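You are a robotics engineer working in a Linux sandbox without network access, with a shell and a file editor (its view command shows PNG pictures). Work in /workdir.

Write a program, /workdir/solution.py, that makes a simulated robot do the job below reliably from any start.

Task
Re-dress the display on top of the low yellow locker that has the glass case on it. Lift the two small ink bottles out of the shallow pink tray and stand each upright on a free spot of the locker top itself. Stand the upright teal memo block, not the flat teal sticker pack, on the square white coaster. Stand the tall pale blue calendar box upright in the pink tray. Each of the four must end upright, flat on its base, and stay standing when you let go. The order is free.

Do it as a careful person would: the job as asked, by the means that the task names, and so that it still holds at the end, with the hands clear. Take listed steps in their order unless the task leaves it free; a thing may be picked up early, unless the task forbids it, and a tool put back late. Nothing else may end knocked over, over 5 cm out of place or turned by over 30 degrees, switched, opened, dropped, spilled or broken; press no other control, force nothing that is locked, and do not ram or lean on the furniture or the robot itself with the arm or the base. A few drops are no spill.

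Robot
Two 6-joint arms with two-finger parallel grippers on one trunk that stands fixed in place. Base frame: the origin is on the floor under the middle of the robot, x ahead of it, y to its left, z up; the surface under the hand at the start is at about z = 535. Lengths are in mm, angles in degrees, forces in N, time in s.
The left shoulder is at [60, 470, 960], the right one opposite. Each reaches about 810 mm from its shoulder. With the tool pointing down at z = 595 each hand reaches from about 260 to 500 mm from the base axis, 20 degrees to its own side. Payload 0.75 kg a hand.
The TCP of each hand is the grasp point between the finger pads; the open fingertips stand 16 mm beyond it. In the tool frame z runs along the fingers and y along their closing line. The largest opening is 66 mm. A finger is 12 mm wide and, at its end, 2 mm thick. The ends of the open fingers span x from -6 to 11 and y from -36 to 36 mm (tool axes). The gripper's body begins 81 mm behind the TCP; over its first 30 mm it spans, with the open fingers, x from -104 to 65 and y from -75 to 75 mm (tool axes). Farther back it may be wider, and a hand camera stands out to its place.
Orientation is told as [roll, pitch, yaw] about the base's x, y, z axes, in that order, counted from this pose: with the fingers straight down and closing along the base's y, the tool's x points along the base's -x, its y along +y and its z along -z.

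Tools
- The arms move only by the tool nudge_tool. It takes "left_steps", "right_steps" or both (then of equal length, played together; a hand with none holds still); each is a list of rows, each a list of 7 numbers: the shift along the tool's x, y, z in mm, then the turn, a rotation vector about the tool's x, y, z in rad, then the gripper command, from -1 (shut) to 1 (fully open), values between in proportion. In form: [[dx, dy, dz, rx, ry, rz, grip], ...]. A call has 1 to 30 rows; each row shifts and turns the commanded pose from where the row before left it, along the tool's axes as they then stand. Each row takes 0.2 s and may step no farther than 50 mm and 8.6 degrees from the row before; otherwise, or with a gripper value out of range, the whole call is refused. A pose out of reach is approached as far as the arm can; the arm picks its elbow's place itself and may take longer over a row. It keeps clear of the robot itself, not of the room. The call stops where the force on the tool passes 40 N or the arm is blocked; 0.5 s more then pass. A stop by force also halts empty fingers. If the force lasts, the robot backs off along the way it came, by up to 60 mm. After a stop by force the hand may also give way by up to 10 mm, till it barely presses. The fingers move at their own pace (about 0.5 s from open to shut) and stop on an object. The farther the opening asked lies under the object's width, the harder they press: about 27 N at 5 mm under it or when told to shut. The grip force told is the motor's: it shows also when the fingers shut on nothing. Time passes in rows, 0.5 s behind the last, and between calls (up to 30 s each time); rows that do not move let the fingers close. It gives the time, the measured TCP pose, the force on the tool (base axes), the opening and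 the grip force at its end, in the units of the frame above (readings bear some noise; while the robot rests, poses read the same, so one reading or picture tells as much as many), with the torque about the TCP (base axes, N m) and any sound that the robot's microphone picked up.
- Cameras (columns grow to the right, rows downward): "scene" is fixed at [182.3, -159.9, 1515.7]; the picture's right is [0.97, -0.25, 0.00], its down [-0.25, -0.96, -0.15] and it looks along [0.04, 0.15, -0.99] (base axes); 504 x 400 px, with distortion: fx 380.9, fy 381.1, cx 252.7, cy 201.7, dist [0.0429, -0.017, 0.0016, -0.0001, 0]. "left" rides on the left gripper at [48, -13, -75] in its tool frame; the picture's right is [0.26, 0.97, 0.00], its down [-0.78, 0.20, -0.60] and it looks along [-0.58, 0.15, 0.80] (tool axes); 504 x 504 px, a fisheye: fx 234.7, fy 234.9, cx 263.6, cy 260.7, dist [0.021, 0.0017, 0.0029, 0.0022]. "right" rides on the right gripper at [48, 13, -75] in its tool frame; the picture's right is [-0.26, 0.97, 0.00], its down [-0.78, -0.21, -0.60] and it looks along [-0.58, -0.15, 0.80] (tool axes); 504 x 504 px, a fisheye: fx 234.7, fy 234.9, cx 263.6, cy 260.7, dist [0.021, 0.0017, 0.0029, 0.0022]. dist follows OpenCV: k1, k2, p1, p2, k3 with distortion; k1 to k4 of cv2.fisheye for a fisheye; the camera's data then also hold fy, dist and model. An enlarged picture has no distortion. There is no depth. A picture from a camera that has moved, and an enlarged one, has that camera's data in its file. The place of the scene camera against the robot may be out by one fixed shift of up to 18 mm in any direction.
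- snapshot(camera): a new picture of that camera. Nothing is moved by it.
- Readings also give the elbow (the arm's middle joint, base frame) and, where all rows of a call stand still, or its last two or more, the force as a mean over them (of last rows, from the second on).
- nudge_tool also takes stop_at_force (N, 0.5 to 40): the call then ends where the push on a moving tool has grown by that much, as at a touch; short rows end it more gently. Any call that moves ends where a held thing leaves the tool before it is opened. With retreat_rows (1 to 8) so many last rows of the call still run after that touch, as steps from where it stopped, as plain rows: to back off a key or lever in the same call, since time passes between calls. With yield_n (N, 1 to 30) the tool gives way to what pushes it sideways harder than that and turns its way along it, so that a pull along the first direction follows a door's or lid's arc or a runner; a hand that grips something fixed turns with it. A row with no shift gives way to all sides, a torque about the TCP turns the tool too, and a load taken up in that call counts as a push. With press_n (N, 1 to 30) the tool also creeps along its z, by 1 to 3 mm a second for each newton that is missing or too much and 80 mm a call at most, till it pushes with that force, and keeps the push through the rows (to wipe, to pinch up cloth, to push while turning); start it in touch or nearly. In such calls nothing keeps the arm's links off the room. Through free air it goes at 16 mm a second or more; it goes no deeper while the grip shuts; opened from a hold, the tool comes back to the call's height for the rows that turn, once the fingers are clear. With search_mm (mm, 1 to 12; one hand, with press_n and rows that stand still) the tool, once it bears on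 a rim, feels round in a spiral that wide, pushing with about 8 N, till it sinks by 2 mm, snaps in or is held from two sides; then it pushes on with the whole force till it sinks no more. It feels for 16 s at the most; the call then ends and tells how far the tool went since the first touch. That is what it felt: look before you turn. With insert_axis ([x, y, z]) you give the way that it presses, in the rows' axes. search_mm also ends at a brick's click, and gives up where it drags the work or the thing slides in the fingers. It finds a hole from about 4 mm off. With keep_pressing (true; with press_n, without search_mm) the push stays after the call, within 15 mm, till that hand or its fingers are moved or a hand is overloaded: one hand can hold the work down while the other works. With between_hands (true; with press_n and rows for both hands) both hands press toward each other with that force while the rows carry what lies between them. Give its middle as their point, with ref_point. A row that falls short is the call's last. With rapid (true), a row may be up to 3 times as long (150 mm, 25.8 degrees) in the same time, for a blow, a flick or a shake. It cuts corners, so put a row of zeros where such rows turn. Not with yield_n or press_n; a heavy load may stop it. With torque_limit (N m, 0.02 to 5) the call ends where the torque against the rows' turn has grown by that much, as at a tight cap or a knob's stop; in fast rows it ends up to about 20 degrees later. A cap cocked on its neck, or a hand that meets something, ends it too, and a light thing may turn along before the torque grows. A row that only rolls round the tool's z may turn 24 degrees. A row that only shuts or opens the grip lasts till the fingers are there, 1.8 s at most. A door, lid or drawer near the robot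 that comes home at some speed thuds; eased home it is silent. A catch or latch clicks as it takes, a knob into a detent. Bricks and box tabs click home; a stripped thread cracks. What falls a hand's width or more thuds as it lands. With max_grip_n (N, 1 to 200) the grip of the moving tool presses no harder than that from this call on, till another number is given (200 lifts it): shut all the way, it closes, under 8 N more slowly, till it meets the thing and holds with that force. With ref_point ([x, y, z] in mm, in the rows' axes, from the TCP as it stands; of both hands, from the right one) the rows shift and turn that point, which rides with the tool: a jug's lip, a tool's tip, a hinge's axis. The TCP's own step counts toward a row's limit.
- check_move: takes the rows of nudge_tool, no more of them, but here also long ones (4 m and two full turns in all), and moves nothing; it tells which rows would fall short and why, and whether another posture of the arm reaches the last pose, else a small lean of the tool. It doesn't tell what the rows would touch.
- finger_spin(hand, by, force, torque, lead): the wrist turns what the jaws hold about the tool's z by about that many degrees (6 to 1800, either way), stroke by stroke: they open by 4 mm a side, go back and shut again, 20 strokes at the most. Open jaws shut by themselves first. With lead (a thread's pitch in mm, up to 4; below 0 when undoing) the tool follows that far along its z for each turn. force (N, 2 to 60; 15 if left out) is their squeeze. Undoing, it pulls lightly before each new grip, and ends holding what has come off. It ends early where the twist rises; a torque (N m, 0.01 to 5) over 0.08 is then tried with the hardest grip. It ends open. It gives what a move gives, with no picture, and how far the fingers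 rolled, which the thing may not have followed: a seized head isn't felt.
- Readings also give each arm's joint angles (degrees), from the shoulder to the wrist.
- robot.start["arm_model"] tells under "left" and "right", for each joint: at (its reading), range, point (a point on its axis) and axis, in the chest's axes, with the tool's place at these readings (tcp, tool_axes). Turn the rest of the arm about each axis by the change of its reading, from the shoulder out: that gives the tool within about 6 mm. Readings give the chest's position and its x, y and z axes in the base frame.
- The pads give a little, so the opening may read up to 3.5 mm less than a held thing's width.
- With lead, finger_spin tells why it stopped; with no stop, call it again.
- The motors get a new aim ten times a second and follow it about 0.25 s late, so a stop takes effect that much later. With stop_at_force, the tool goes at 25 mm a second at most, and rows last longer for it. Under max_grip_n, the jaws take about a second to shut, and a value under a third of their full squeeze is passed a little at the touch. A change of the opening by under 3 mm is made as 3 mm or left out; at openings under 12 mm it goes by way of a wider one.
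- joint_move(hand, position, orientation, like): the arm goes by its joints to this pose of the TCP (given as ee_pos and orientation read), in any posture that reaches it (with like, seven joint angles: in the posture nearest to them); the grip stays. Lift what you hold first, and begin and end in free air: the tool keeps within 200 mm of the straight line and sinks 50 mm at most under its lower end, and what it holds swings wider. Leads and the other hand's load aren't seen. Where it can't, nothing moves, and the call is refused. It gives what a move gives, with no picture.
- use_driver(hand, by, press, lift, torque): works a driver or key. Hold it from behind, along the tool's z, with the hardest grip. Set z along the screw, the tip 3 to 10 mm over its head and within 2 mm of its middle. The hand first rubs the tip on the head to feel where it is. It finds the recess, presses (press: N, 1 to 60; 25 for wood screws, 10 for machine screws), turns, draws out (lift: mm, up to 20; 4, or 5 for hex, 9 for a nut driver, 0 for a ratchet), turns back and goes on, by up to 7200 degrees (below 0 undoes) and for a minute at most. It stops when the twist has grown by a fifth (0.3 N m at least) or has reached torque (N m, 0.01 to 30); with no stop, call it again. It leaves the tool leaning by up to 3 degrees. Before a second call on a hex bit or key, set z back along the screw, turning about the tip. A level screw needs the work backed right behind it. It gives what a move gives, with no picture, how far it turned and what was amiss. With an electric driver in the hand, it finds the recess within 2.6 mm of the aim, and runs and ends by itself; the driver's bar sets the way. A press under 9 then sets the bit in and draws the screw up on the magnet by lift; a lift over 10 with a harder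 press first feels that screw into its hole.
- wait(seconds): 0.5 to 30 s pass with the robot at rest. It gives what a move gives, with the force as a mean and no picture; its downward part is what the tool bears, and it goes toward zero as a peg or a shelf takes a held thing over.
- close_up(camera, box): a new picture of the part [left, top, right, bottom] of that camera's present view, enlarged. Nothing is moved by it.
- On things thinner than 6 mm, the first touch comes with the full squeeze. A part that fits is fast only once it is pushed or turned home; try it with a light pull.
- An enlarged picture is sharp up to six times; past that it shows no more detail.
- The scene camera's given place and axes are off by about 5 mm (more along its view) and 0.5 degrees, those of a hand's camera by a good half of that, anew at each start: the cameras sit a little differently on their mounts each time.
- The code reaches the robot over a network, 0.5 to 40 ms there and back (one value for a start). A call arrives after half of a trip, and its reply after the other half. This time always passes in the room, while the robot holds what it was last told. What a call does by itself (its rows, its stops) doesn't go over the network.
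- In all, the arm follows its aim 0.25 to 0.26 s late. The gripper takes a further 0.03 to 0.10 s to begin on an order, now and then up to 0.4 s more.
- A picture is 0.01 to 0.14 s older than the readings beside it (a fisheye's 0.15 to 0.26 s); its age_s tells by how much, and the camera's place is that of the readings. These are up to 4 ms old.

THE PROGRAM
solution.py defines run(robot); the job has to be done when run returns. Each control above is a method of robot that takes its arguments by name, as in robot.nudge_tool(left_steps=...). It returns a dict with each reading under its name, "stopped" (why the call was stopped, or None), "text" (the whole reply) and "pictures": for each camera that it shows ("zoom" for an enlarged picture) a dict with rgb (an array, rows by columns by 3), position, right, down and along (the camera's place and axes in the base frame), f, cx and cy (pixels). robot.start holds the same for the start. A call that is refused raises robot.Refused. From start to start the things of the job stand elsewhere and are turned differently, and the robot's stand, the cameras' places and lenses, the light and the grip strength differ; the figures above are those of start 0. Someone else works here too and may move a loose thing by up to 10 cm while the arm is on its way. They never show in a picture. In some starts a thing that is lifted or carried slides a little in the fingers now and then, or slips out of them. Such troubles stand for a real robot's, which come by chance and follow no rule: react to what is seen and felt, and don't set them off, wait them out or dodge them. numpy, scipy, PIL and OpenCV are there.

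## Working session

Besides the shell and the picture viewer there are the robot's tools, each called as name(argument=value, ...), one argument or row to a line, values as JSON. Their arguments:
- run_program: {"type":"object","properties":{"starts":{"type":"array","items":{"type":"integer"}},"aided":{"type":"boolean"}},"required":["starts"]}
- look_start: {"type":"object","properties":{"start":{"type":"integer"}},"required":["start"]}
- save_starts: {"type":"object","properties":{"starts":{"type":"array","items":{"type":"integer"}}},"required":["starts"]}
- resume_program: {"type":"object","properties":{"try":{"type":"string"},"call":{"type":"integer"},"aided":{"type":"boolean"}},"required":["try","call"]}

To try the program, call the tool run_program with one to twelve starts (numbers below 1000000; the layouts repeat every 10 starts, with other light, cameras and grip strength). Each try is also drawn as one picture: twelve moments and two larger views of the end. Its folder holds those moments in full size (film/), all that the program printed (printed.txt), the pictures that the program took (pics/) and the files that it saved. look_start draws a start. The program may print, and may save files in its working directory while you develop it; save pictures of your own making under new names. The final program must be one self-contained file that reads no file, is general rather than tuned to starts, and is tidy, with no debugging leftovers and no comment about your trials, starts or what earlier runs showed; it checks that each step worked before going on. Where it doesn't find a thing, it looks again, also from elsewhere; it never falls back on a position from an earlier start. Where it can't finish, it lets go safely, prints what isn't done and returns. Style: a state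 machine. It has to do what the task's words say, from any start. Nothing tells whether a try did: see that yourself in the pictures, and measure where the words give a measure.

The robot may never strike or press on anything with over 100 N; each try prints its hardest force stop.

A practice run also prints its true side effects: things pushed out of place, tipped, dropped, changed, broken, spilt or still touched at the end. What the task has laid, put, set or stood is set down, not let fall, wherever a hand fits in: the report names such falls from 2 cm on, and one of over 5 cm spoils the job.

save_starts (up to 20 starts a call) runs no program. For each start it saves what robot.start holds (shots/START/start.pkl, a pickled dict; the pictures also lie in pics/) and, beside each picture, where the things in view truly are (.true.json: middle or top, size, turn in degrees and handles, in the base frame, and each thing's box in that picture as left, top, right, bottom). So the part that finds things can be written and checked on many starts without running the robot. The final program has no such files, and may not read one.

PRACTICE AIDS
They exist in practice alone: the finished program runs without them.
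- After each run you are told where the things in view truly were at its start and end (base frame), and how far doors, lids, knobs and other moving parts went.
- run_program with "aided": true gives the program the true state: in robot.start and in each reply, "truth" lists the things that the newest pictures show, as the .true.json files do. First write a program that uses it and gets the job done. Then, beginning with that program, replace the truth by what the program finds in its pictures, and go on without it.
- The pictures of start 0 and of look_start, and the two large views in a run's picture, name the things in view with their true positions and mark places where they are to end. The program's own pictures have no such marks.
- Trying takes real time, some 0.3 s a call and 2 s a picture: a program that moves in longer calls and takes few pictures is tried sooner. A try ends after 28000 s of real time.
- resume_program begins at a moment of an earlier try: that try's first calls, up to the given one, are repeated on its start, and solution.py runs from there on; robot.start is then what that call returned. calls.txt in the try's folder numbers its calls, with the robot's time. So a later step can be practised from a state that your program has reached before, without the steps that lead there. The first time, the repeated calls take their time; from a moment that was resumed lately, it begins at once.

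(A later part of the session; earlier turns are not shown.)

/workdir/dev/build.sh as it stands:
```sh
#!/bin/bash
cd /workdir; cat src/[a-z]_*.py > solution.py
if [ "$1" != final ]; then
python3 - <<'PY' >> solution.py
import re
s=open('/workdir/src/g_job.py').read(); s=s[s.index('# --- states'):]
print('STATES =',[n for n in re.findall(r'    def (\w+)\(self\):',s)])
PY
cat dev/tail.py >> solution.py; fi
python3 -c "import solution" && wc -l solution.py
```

run_program(
  starts=[40643,1010,1011,1012,1014,1017],
  aided=true,
)

```text
start 40643: the program ran to its end; ended at 556 s after 326 calls; force stops 0; side effects: none; picture: runs/037_start40643/film.png
truly, at the start (base frame, mm): ink bottle middle [293.0, -82.0, 567.0], turned 95.0 degrees; near locker top top [420.0, -140.0, 535.0], turned -90.0 degrees; ink bottle middle [363.0, -76.0, 567.0], turned 95.0 degrees; memo block middle [556.0, 268.0, 585.0], turned -60.0 degrees; coaster middle [398.0, 67.0, 537.0], turned -93.0 degrees; boxed desk calendar middle [421.0, -223.0, 590.0], turned -171.0 degrees; nib drying tray middle [328.0, -79.0, 542.0], turned -175.0 degrees; wooden bookmark middle [520.0, 85.0, 640.0], turned -90.0 degrees; wooden bookmark middle [523.0, 85.0, 640.0], turned -90.0 degrees; wooden bookmark middle [526.0, 85.0, 640.0], turned -90.0 degrees; candy pouch middle [655.0, -212.0, 750.0], turned -91.0 degrees; display glass middle [510.0, 85.0, 600.0], turned 0.0 degrees; potted plant middle [723.0, 242.0, 767.0], turned 85.0 degrees; candy pouch middle [654.0, -84.0, 750.0], turned -89.0 degrees; wooden bookmark middle [569.0, -24.0, 633.0], turned -90.0 degrees; enamel pin box middle [410.0, -440.0, 554.0], turned -91.0 degrees
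truly, at the end (base frame, mm): ink bottle middle [526.0, -294.0, 563.0], turned -27.0 degrees; near locker top top [420.0, -140.0, 535.0], turned -90.0 degrees; ink bottle middle [336.0, -344.0, 563.0], turned 5.0 degrees; memo block middle [400.0, 65.0, 589.0], turned -92.0 degrees; coaster middle [398.0, 67.0, 537.0], turned -93.0 degrees; boxed desk calendar middle [330.0, -76.0, 594.0], turned -176.0 degrees; nib drying tray middle [328.0, -78.0, 542.0], turned -175.0 degrees; glass display case lid middle [459.0, -580.0, 633.0], turned to -0.0 degrees (shut 0.0, open 100.0); guest book middle [390.0, 500.0, 559.0], turned -86.0 degrees; enamel pin box middle [410.0, -440.0, 554.0], turned -91.0 degrees; guest book middle [390.0, 500.0, 543.0], turned -90.0 degrees; enamel pin box middle [440.0, -530.0, 571.0], turned -85.0 degrees; enamel pin box middle [490.0, -440.0, 574.0], turned -88.0 degrees; glass display case middle [460.0, -580.0, 582.0], turned -90.0 degrees; sticker pack middle [461.0, 333.0, 539.0], turned -75.0 degrees; enamel pin box middle [420.0, -630.0, 546.0], turned -96.0 degrees
truly, parts that move: glass display case lid turns from 0 (shut) to 100 (open) degrees: -0 at the start, -0 to -0 on the way, -0 at the end; near locker second door turns from 0 (shut) to 105 (open) degrees: 0 at the start, 0 to 0 on the way, 0 at the end; near locker third door turns from 0 (shut) to 105 (open) degrees: 0 at the start, 0 to 0 on the way, 0 at the end
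carry: PRETEND black 
lift: PRETEND white 
carry: PRETEND calen [ 27. -69.]
lift: the memo block does not sit in the fingers as it did
carry: the memo block does not sit in the fingers as it did
carry: the memo block does not sit in the fingers as it did
carry: PRETEND memo  [42.  3.]

start 1010: the program ran to its end; ended at 314 s after 172 calls; force stops 0; side effects: none; picture: runs/037_start1010/film.png
truly, at the start (base frame, mm): ink bottle middle [375.0, -190.0, 567.0], turned -166.0 degrees; near locker top top [370.0, -190.0, 535.0], turned -90.0 degrees; ink bottle middle [357.0, -122.0, 567.0], turned -166.0 degrees; memo block middle [470.0, 173.0, 585.0], turned 67.0 degrees; coaster middle [270.0, 66.0, 537.0], turned -160.0 degrees; boxed desk calendar middle [297.0, -354.0, 590.0], turned 4.0 degrees; nib drying tray middle [366.0, -156.0, 542.0], turned -76.0 degrees; candy pouch middle [605.0, -262.0, 750.0], turned -91.0 degrees; candy pouch middle [604.0, -134.0, 750.0], turned -89.0 degrees; wooden bookmark middle [470.0, 35.0, 640.0], turned -90.0 degrees; wooden bookmark middle [473.0, 35.0, 640.0], turned -90.0 degrees; wooden bookmark middle [476.0, 35.0, 640.0], turned -90.0 degrees; candy pouch middle [671.0, -267.0, 750.0], turned -91.0 degrees; candy pouch middle [604.0, -117.0, 1055.0], turned -91.0 degrees; wooden bookmark middle [519.0, -74.0, 633.0], turned -90.0 degrees; wooden bookmark middle [521.0, -74.0, 632.0], turned -90.0 degrees
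truly, at the end (base frame, mm): ink bottle middle [416.0, -251.0, 563.0], turned -175.0 degrees; near locker top top [370.0, -190.0, 535.0], turned -90.0 degrees; ink bottle middle [277.0, -53.0, 563.0], turned -166.0 degrees; memo block middle [271.0, 64.0, 589.0], turned 20.0 degrees; coaster middle [270.0, 65.0, 537.0], turned -160.0 degrees; boxed desk calendar middle [367.0, -154.0, 594.0], turned 105.0 degrees; nib drying tray middle [366.0, -156.0, 542.0], turned -76.0 degrees; guest book middle [340.0, 450.0, 559.0], turned -86.0 degrees; glass display case lid middle [409.0, -630.0, 633.0], turned to -0.0 degrees (shut 0.0, open 100.0); guest book middle [340.0, 450.0, 543.0], turned -90.0 degrees; enamel pin box middle [360.0, -490.0, 554.0], turned -91.0 degrees; enamel pin box middle [440.0, -490.0, 574.0], turned -88.0 degrees; enamel pin box middle [390.0, -580.0, 571.0], turned -85.0 degrees; prompt card deck middle [530.0, 425.0, 589.0], turned -90.0 degrees; prompt card deck middle [530.0, 515.0, 589.0], turned -90.0 degrees; card display tray middle [530.0, 470.0, 600.0], turned -90.0 degrees
truly, parts that move: glass display case lid turns from 0 (shut) to 100 (open) degrees: -0 at the start, -0 to -0 on the way, -0 at the end; near locker second door turns from 0 (shut) to 105 (open) degrees: 0 at the start, 0 to 0 on the way, 0 at the end; near locker third door turns from 0 (shut) to 105 (open) degrees: 0 at the start, 0 to 0 on the way, 0 at the end
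carry: PRETEND black 
lift: PRETEND white 
carry: PRETEND calen [12. 46.]
carry: PRETEND memo  [49. 29.]

start 1011: the program ran to its end; ended at 505 s after 292 calls; force stops 0; side effects: none; picture: runs/037_start1011/film.png
truly, at the start (base frame, mm): ink bottle middle [381.0, -101.0, 567.0], turned -131.0 degrees; near locker top top [420.0, -140.0, 535.0], turned -90.0 degrees; ink bottle middle [329.0, -55.0, 567.0], turned -131.0 degrees; memo block middle [538.0, 235.0, 585.0], turned 161.0 degrees; coaster middle [315.0, 111.0, 537.0], turned 70.0 degrees; boxed desk calendar middle [477.0, -250.0, 590.0], turned 158.0 degrees; nib drying tray middle [355.0, -78.0, 542.0], turned -41.0 degrees; candy pouch middle [655.0, -212.0, 750.0], turned -91.0 degrees; wooden bookmark middle [520.0, 85.0, 640.0], turned -90.0 degrees; wooden bookmark middle [523.0, 85.0, 640.0], turned -90.0 degrees; wooden bookmark middle [526.0, 85.0, 640.0], turned -90.0 degrees; candy pouch middle [654.0, -84.0, 750.0], turned -89.0 degrees; candy pouch middle [721.0, -217.0, 750.0], turned -91.0 degrees; display glass middle [510.0, 85.0, 600.0], turned 0.0 degrees; wooden bookmark middle [569.0, -24.0, 633.0], turned -90.0 degrees; wooden bookmark middle [571.0, -24.0, 632.0], turned -90.0 degrees
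truly, at the end (base frame, mm): ink bottle middle [335.0, -248.0, 563.0], turned 48.0 degrees; near locker top top [420.0, -140.0, 535.0], turned -90.0 degrees; ink bottle middle [320.0, -184.0, 563.0], turned 109.0 degrees; memo block middle [312.0, 111.0, 589.0], turned 73.0 degrees; coaster middle [312.0, 111.0, 537.0], turned 72.0 degrees; boxed desk calendar middle [357.0, -74.0, 594.0], turned 139.0 degrees; nib drying tray middle [356.0, -77.0, 542.0], turned -41.0 degrees; guest book middle [390.0, 500.0, 559.0], turned -86.0 degrees; glass display case lid middle [459.0, -580.0, 633.0], turned to -0.0 degrees (shut 0.0, open 100.0); guest book middle [390.0, 500.0, 543.0], turned -90.0 degrees; enamel pin box middle [410.0, -440.0, 554.0], turned -91.0 degrees; enamel pin box middle [440.0, -530.0, 571.0], turned -85.0 degrees; enamel pin box middle [490.0, -440.0, 574.0], turned -88.0 degrees; sticker pack middle [461.0, 333.0, 539.0], turned -75.0 degrees; glass display case middle [460.0, -580.0, 582.0], turned -90.0 degrees; prompt card deck middle [580.0, 475.0, 589.0], turned -90.0 degrees
truly, parts that move: glass display case lid turns from 0 (shut) to 100 (open) degrees: -0 at the start, -0 to -0 on the way, -0 at the end; near locker second door turns from 0 (shut) to 105 (open) degrees: 0 at the start, 0 to 0 on the way, 0 at the end; near locker third door turns from 0 (shut) to 105 (open) degrees: 0 at the start, 0 to 0 on the way, 0 at the end
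lift: PRETEND black 
lift: the white-capped bottle does not sit in the fingers as it did
carry: PRETEND white 
carry: PRETEND calen [-72.   6.]
carry: PRETEND memo  [ 33. -50.]
set_down: the left hand is held back
lift: the memo block does not sit in the fingers as it did

start 1012: the program ran to its end; ended at 546 s after 303 calls; force stops 0; side effects: none; picture: runs/037_start1012/film.png
truly, at the start (base frame, mm): ink bottle middle [312.0, -107.0, 567.0], turned 162.0 degrees; near locker top top [420.0, -140.0, 535.0], turned -90.0 degrees; ink bottle middle [334.0, -41.0, 567.0], turned 162.0 degrees; memo block middle [564.0, 337.0, 585.0], turned 5.0 degrees; coaster middle [351.0, 83.0, 537.0], turned -100.0 degrees; boxed desk calendar middle [365.0, -242.0, 590.0], turned 119.0 degrees; nib drying tray middle [323.0, -74.0, 542.0], turned -108.0 degrees; wooden bookmark middle [520.0, 85.0, 640.0], turned -90.0 degrees; wooden bookmark middle [523.0, 85.0, 640.0], turned -90.0 degrees; wooden bookmark middle [526.0, 85.0, 640.0], turned -90.0 degrees; display glass middle [510.0, 85.0, 600.0], turned 0.0 degrees; candy pouch middle [655.0, -212.0, 750.0], turned -91.0 degrees; candy pouch middle [654.0, -84.0, 750.0], turned -89.0 degrees; wooden bookmark middle [569.0, -24.0, 633.0], turned -90.0 degrees; sticker pack middle [433.0, 216.0, 539.0], turned -90.0 degrees; wooden bookmark middle [571.0, -24.0, 632.0], turned -90.0 degrees
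truly, at the end (base frame, mm): ink bottle middle [469.0, -204.0, 563.0], turned 143.0 degrees; near locker top top [420.0, -140.0, 535.0], turned -90.0 degrees; ink bottle middle [422.0, -131.0, 563.0], turned 106.0 degrees; memo block middle [352.0, 82.0, 589.0], turned -10.0 degrees; coaster middle [351.0, 83.0, 537.0], turned -100.0 degrees; boxed desk calendar middle [324.0, -74.0, 594.0], turned 72.0 degrees; nib drying tray middle [324.0, -75.0, 542.0], turned -108.0 degrees; guest book middle [390.0, 500.0, 559.0], turned -86.0 degrees; glass display case lid middle [459.0, -580.0, 633.0], turned to -0.0 degrees (shut 0.0, open 100.0); enamel pin box middle [410.0, -440.0, 554.0], turned -91.0 degrees; guest book middle [390.0, 500.0, 543.0], turned -90.0 degrees; enamel pin box middle [440.0, -530.0, 571.0], turned -85.0 degrees; enamel pin box middle [490.0, -440.0, 574.0], turned -88.0 degrees; glass display case middle [460.0, -580.0, 582.0], turned -90.0 degrees; sticker pack middle [461.0, 333.0, 539.0], turned -75.0 degrees; prompt card deck middle [580.0, 475.0, 589.0], turned -90.0 degrees
truly, parts that move: glass display case lid turns from 0 (shut) to 100 (open) degrees: -0 at the start, -0 to -0 on the way, -0 at the end; near locker second door turns from 0 (shut) to 105 (open) degrees: 0 at the start, 0 to 0 on the way, 0 at the end; near locker third door turns from 0 (shut) to 105 (open) degrees: 0 at the start, 0 to 0 on the way, 0 at the end
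carry: PRETEND black 
lift: PRETEND white 
carry: the right arm stopped: stopped in row 5 (right hand): the held thing left the tool; the commanded pose is now the measured one
carry: PRETEND calen [-37. -41.]
carry: PRETEND memo  [ 61. -29.]
lift: the memo block does not sit in the fingers as it did
lift: the memo block does not sit in the fingers as it did
lift: the memo block does not sit in the fingers as it did

start 1014: the program ran to its end; ended at 323 s after 181 calls; force stops 0; side effects: none; picture: runs/037_start1014/film.png
truly, at the start (base frame, mm): ink bottle middle [374.0, -128.0, 567.0], turned 149.0 degrees; near locker top top [420.0, -140.0, 535.0], turned -90.0 degrees; ink bottle middle [410.0, -68.0, 567.0], turned 149.0 degrees; memo block middle [548.0, 188.0, 585.0], turned -57.0 degrees; coaster middle [391.0, 111.0, 537.0], turned -64.0 degrees; boxed desk calendar middle [534.0, -263.0, 590.0], turned 141.0 degrees; nib drying tray middle [392.0, -98.0, 542.0], turned -121.0 degrees; wooden bookmark middle [520.0, 85.0, 640.0], turned -90.0 degrees; wooden bookmark middle [523.0, 85.0, 640.0], turned -90.0 degrees; wooden bookmark middle [526.0, 85.0, 640.0], turned -90.0 degrees; display glass middle [510.0, 85.0, 600.0], turned 0.0 degrees; potted plant middle [723.0, 242.0, 767.0], turned 85.0 degrees; candy pouch middle [655.0, -212.0, 750.0], turned -91.0 degrees; potted plant middle [648.0, -238.0, 1022.0], turned 61.0 degrees; sticker pack middle [433.0, 216.0, 539.0], turned -90.0 degrees; wooden bookmark middle [569.0, -24.0, 633.0], turned -90.0 degrees
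truly, at the end (base frame, mm): ink bottle middle [365.0, -206.0, 563.0], turned -152.0 degrees; near locker top top [420.0, -140.0, 535.0], turned -90.0 degrees; ink bottle middle [343.0, -299.0, 563.0], turned -11.0 degrees; memo block middle [393.0, 110.0, 589.0], turned -109.0 degrees; coaster middle [391.0, 111.0, 537.0], turned -64.0 degrees; boxed desk calendar middle [392.0, -96.0, 594.0], turned 59.0 degrees; nib drying tray middle [392.0, -98.0, 542.0], turned -121.0 degrees; guest book middle [390.0, 500.0, 559.0], turned -86.0 degrees; glass display case lid middle [459.0, -580.0, 633.0], turned to -0.0 degrees (shut 0.0, open 100.0); enamel pin box middle [410.0, -440.0, 554.0], turned -91.0 degrees; guest book middle [390.0, 500.0, 543.0], turned -90.0 degrees; enamel pin box middle [440.0, -530.0, 571.0], turned -85.0 degrees; enamel pin box middle [490.0, -440.0, 574.0], turned -88.0 degrees; glass display case middle [460.0, -580.0, 582.0], turned -90.0 degrees; sticker pack middle [461.0, 333.0, 539.0], turned -75.0 degrees; enamel pin box middle [420.0, -630.0, 546.0], turned -96.0 degrees
truly, parts that move: glass display case lid turns from 0 (shut) to 100 (open) degrees: -0 at the start, -0 to -0 on the way, -0 at the end; near locker second door turns from 0 (shut) to 105 (open) degrees: 0 at the start, 0 to 0 on the way, 0 at the end; near locker third door turns from 0 (shut) to 105 (open) degrees: 0 at the start, 0 to 0 on the way, 0 at the end
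carry: PRETEND black 
lift: PRETEND white 
carry: PRETEND calen [ -0. -25.]
carry: PRETEND memo  [16. 29.]

start 1017: the program ran to its end; ended at 303 s after 186 calls; force stops 0; side effects: none; picture: runs/037_start1017/film.png
truly, at the start (base frame, mm): ink bottle middle [493.0, -204.0, 567.0], turned -107.0 degrees; near locker top top [370.0, -190.0, 535.0], turned -90.0 degrees; ink bottle middle [425.0, -184.0, 567.0], turned -107.0 degrees; memo block middle [505.0, 268.0, 585.0], turned -82.0 degrees; coaster middle [262.0, 7.0, 537.0], turned 61.0 degrees; boxed desk calendar middle [314.0, -291.0, 590.0], turned 110.0 degrees; nib drying tray middle [459.0, -194.0, 542.0], turned -17.0 degrees; wooden bookmark middle [470.0, 35.0, 640.0], turned -90.0 degrees; wooden bookmark middle [473.0, 35.0, 640.0], turned -90.0 degrees; wooden bookmark middle [476.0, 35.0, 640.0], turned -90.0 degrees; candy pouch middle [605.0, -262.0, 750.0], turned -91.0 degrees; display glass middle [460.0, 35.0, 600.0], turned 0.0 degrees; candy pouch middle [604.0, -134.0, 750.0], turned -89.0 degrees; sticker pack middle [383.0, 166.0, 539.0], turned -90.0 degrees; wooden bookmark middle [519.0, -74.0, 633.0], turned -90.0 degrees; wooden bookmark middle [521.0, -74.0, 632.0], turned -90.0 degrees
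truly, at the end (base frame, mm): ink bottle middle [470.0, -339.0, 563.0], turned -166.0 degrees; near locker top top [370.0, -190.0, 535.0], turned -90.0 degrees; ink bottle middle [315.0, -144.0, 563.0], turned -137.0 degrees; memo block middle [261.0, 3.0, 589.0], turned -163.0 degrees; coaster middle [262.0, 7.0, 537.0], turned 61.0 degrees; boxed desk calendar middle [461.0, -192.0, 594.0], turned 163.0 degrees; nib drying tray middle [459.0, -194.0, 542.0], turned -17.0 degrees; guest book middle [340.0, 450.0, 559.0], turned -86.0 degrees; glass display case lid middle [409.0, -630.0, 633.0], turned to -0.0 degrees (shut 0.0, open 100.0); enamel pin box middle [360.0, -490.0, 554.0], turned -91.0 degrees; guest book middle [340.0, 450.0, 543.0], turned -90.0 degrees; enamel pin box middle [440.0, -490.0, 574.0], turned -88.0 degrees; enamel pin box middle [390.0, -580.0, 571.0], turned -85.0 degrees; prompt card deck middle [530.0, 425.0, 589.0], turned -90.0 degrees; prompt card deck middle [530.0, 515.0, 589.0], turned -90.0 degrees; glass display case middle [410.0, -630.0, 582.0], turned -90.0 degrees
truly, parts that move: glass display case lid turns from 0 (shut) to 100 (open) degrees: -0 at the start, -0 to -0 on the way, -0 at the end; near locker second door turns from 0 (shut) to 105 (open) degrees: 0 at the start, 0 to 0 on the way, 0 at the end; near locker third door turns from 0 (shut) to 105 (open) degrees: 0 at the start, 0 to 0 on the way, 0 at the end
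carry: PRETEND black 
carry: PRETEND white 
carry: PRETEND calen [ 0. 25.]
carry: PRETEND memo  [59.  4.]
```

```bash
cd /workdir && grep -h "  refuge" runs/037_*/log.txt | tr -s ' ' | cut -c1-110 | grep -v "^ refuge.*xx" | head -34; n=$(grep -n "held back" runs/037_start1011/log.txt | cut -d: -f1); sed -n "$((n-14)),$((n+3))p" runs/037_start1011/log.txt | tr -s ' ' | cut -c1-175; OMP_NUM_THREADS=1 python3 dev/bumps.py '037*' | cut -c1-250
```

```text
 refuge 1.0s locker step [ 14. -28. -30.1 -0.1 -0.4 0. ] in tray [-105. -24.4 -0.9]
 refuge 0.9s locker step [ 0. -7. -26.1 -0.5 -0.3 0. ] in tray [30.6 1.9 3.9]
 refuge 0.5s tray step [ 47.1 -0.4 -27.8 -2.2 -0.5 17. ] in tray [-0. -0. 4.]
 refuge 0.3s coaster step [-35.6 -43.8 -27.6 -1.5 0.6 -9. ] in tray [240.8 37.9 5.7]
 refuge 0.9s locker step [ 0. 0. -26.2 -0.2 -0.3 0. ] in tray [-36.1 0.1 3.7]
 refuge 0.5s locker step [ 0. 0. -4.8 -2. 0.5 -0. ] in tray [34.9 2.3 3.7]
 refuge 0.6s locker step [ 14. 7. -27.2 0.8 0.8 0. ] in tray [10.6 11.8 3.5]
 refuge 0.4s tray step [-51.1 51.2 -23.8 -0.1 0.1 -6.6] in tray [-0. 0. 4.]
 refuge 0.4s locker step [ 21. -7. -29. 0.4 0. -0. ] in tray [ 101.4 -171.3 0.7]
 refuge 0.5s locker step [ 7. 0. -0.5 -0.4 -0.5 -0. ] in tray [ 102.2 -177.7 0.8]
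 refuge 0.5s locker step [ 0. 0. -4.3 0.1 0.5 -0. ] in tray [ 101.2 -178.4 0.8]
 refuge 0.7s locker step [ 21. -7. -26.4 0.1 -0.2 -0. ] in tray [ -81.5 -178.3 -0.7]
 refuge 0.8s locker step [ -7. -7. -26.7 -0.7 -0.1 0. ] in tray [28.2 5.8 3.8]
 refuge 0.5s locker step [ 0. 0. -7.2 5.2 1.7 0.1] in tray [32.5 -1.9 3.8]
 refuge 0.3s tray step [-28.3 47.5 -22.3 -0.1 0.4 -11.3] in tray [ 0. -0. 4.]
 refuge 0.4s locker step [ 7. 14. -32.2 1.5 0.2 0. ] in tray [239.7 -0.3 0.1]
 refuge 0.5s locker step [ 0. 0. -9.4 0.2 0.2 0. ] in tray [238.4 -0.6 0. ]
 refuge 0.4s locker step [ 0. 7. -2.6 0. 0.1 0. ] in tray [242. -1.2 -0.2]
 refuge 0.4s locker step [ 0. 0. -10.7 0.1 0.5 -0. ] in tray [237.2 2.8 -0.3]
 refuge 0.8s locker step [ 0. -49. -31.5 -0.3 -0.3 20. ] in tray [-111.1 -29.5 -0.6]
 refuge 0.8s locker step [ -7. -14. -26.3 -0.4 0.1 20. ] in tray [20.2 -2.3 4.3]
 refuge 0.4s tray step [-21.7 12.7 -26. 0.3 -0.1 0.5] in tray [0. 0. 4.]
 refuge 0.4s coaster step [ -1.7 -32.6 -26. -0. -0. -8.9] in tray [181.8 108.6 6.3]
 refuge 1.0s locker step [ 0. 14. -29.6 -0. -1. 0. ] in tray [-52.4 138.7 -0.5]
 refuge 0.7s locker step [ 0. 0. -29.7 -0.3 0.8 0. ] in tray [154.9 -4.6 0.6]
 refuge 0.7s tray step [ 7.1 23.8 -23.3 0.2 0.1 0. ] in tray [0. 0. 4.]
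 refuge 0.3s locker step [ 28. 28. -31.5 -0.1 -0.2 0. ] in tray [ 221.8 -229.6 0.9]
 refuge 0.8s locker step [ 7. 0. -41.3 -0. 0.5 0. ] in tray [-28.2 -0.6 3.4]
 refuge 0.7s locker step [ 0. 0. -26. -0.3 0.2 0. ] in tray [34.7 0. 3.4]
 refuge 0.3s locker step [ 0. -28. -27.2 0.1 -0.4 -0. ] in tray [ 24.8 -96.6 -0.6]
 refuge 0.3s locker step [ 0. 0. -5.1 0.1 0.1 -0. ] in tray [262.6 331.6 -0. ]
 refuge 0.3s locker step [ 7. 0. -1. -2.4 -0.6 0. ] in tray [193. 315.8 -0.3]
 refuge 0.5s locker step [ 49. 0. -8. -10. -1. 0.1] in tray [195.1 249.4 -0.4]
 refuge 0.5s coaster step [ 1.5 -41.1 -19.8 0. 0.2 -3.7] in tray [ 84.5 140.8 3.9]
== try_again
#214 look l 0.2s [ 2.9 -0.4 -0.9 0.4 -4.3 -7.5] coa 100/42 mem 100/62 cal 100/16 tea 100/50 tal 100/16 hold [ 16.3 -2.3 67.2 178.9 0.4 -19.4]
== set_aside
 refuge 0.4s locker step [ 21. -7. -29. 0.4 0. -0. ] in tray [ 101.4 -171.3 0.7]
#215 move l 10 [402.2 116.1 614.1] err [ 1.1 -3. 2.5 -0.5 -0.5 -0.5] F [-9.5 6.6 6.4] w 29.2
== set_down
#216 move l 2 [402.2 116.1 610.1] err [ 1.2 -0.1 3. -0.1 -0.1 0.3] F [-10.7 9. 11. ] w 29.2
#217 move l 2 [402.2 116.1 610.1] err [ 1.2 -1.9 1.9 0.1 -0.1 0.2] F [-12.5 9.9 13.2] w 29.4
#218 move l 2 [402.2 116.1 610.1] err [ 1.1 -1.9 1.7 -0.2 -0.1 0. ] F [ 2.3 -3.1 11.5] w 29.2
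#219 move l 2 [402.2 116.1 610.1] err [ 1.1 -1.9 1.7 -0.4 -0.2 0. ] F [ 7.6 -9.2 10.5] w 29.4
#220 move l 2 [402.2 116.1 610.1] err [ 1.1 -1.9 1.7 -0.4 -0.2 0. ] F [ 0.6 -3. 12.5] w 29.2
 put memo block [400.6 116. 535.5] yaw 86 up 1.00 
#221 look l 0.4s [ 3.1 -0.7 -0.9 0.5 -4.4 -7.4] coa 100/57 mem 100/67 cal 100/20 tea 100/42 tal 100/16 hold [ 18.6 -2.6 73.7 -178.6 -0.4 20.1]
#222 move l 2 [401.9 115.9 617. ] err [-2.8 4.3 -5.6 0.8 0.4 -0.1] F [ 11.4 -11.8 -10.4] w 29.2
!! set_down: the left hand is held back
== recover
== try_again
#224 look l 0.2s [ 3.2 -0.6 -1. 0.5 -4.3 -7.4] coa 100/50 mem 100/67 cal 100/20 tea 100/46 tal 100/13 hold [ 18.1 -2.7 74. -178.6 -0.4 19.3]
7_start1010 Fmax 25 
7_start1011 Fmax 25 #224-228 set_down/mem coaster [-3.  0.  0.]
7_start1012 Fmax 30 
7_start1014 Fmax 25 
7_start1017 Fmax 24 
_start40643 Fmax 25 #273-275 carry/mem pack [-2.  2.  0.]
```

```bash
cd /workdir && cp -r src dev/src_037 && dev/build.sh final && cp solution.py dev/final_038.py && md5sum solution.py && grep -c -i "truth\|pickle\|PRETEND\|open(" solution.py; awk 'length>120' solution.py | wc -l; diff dev/final_033.py solution.py | grep -c '^[<>]'
```

```text
1827 solution.py
f36f8a8977e1ca5662bc71be943bbff5  solution.py
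0
0
41
```

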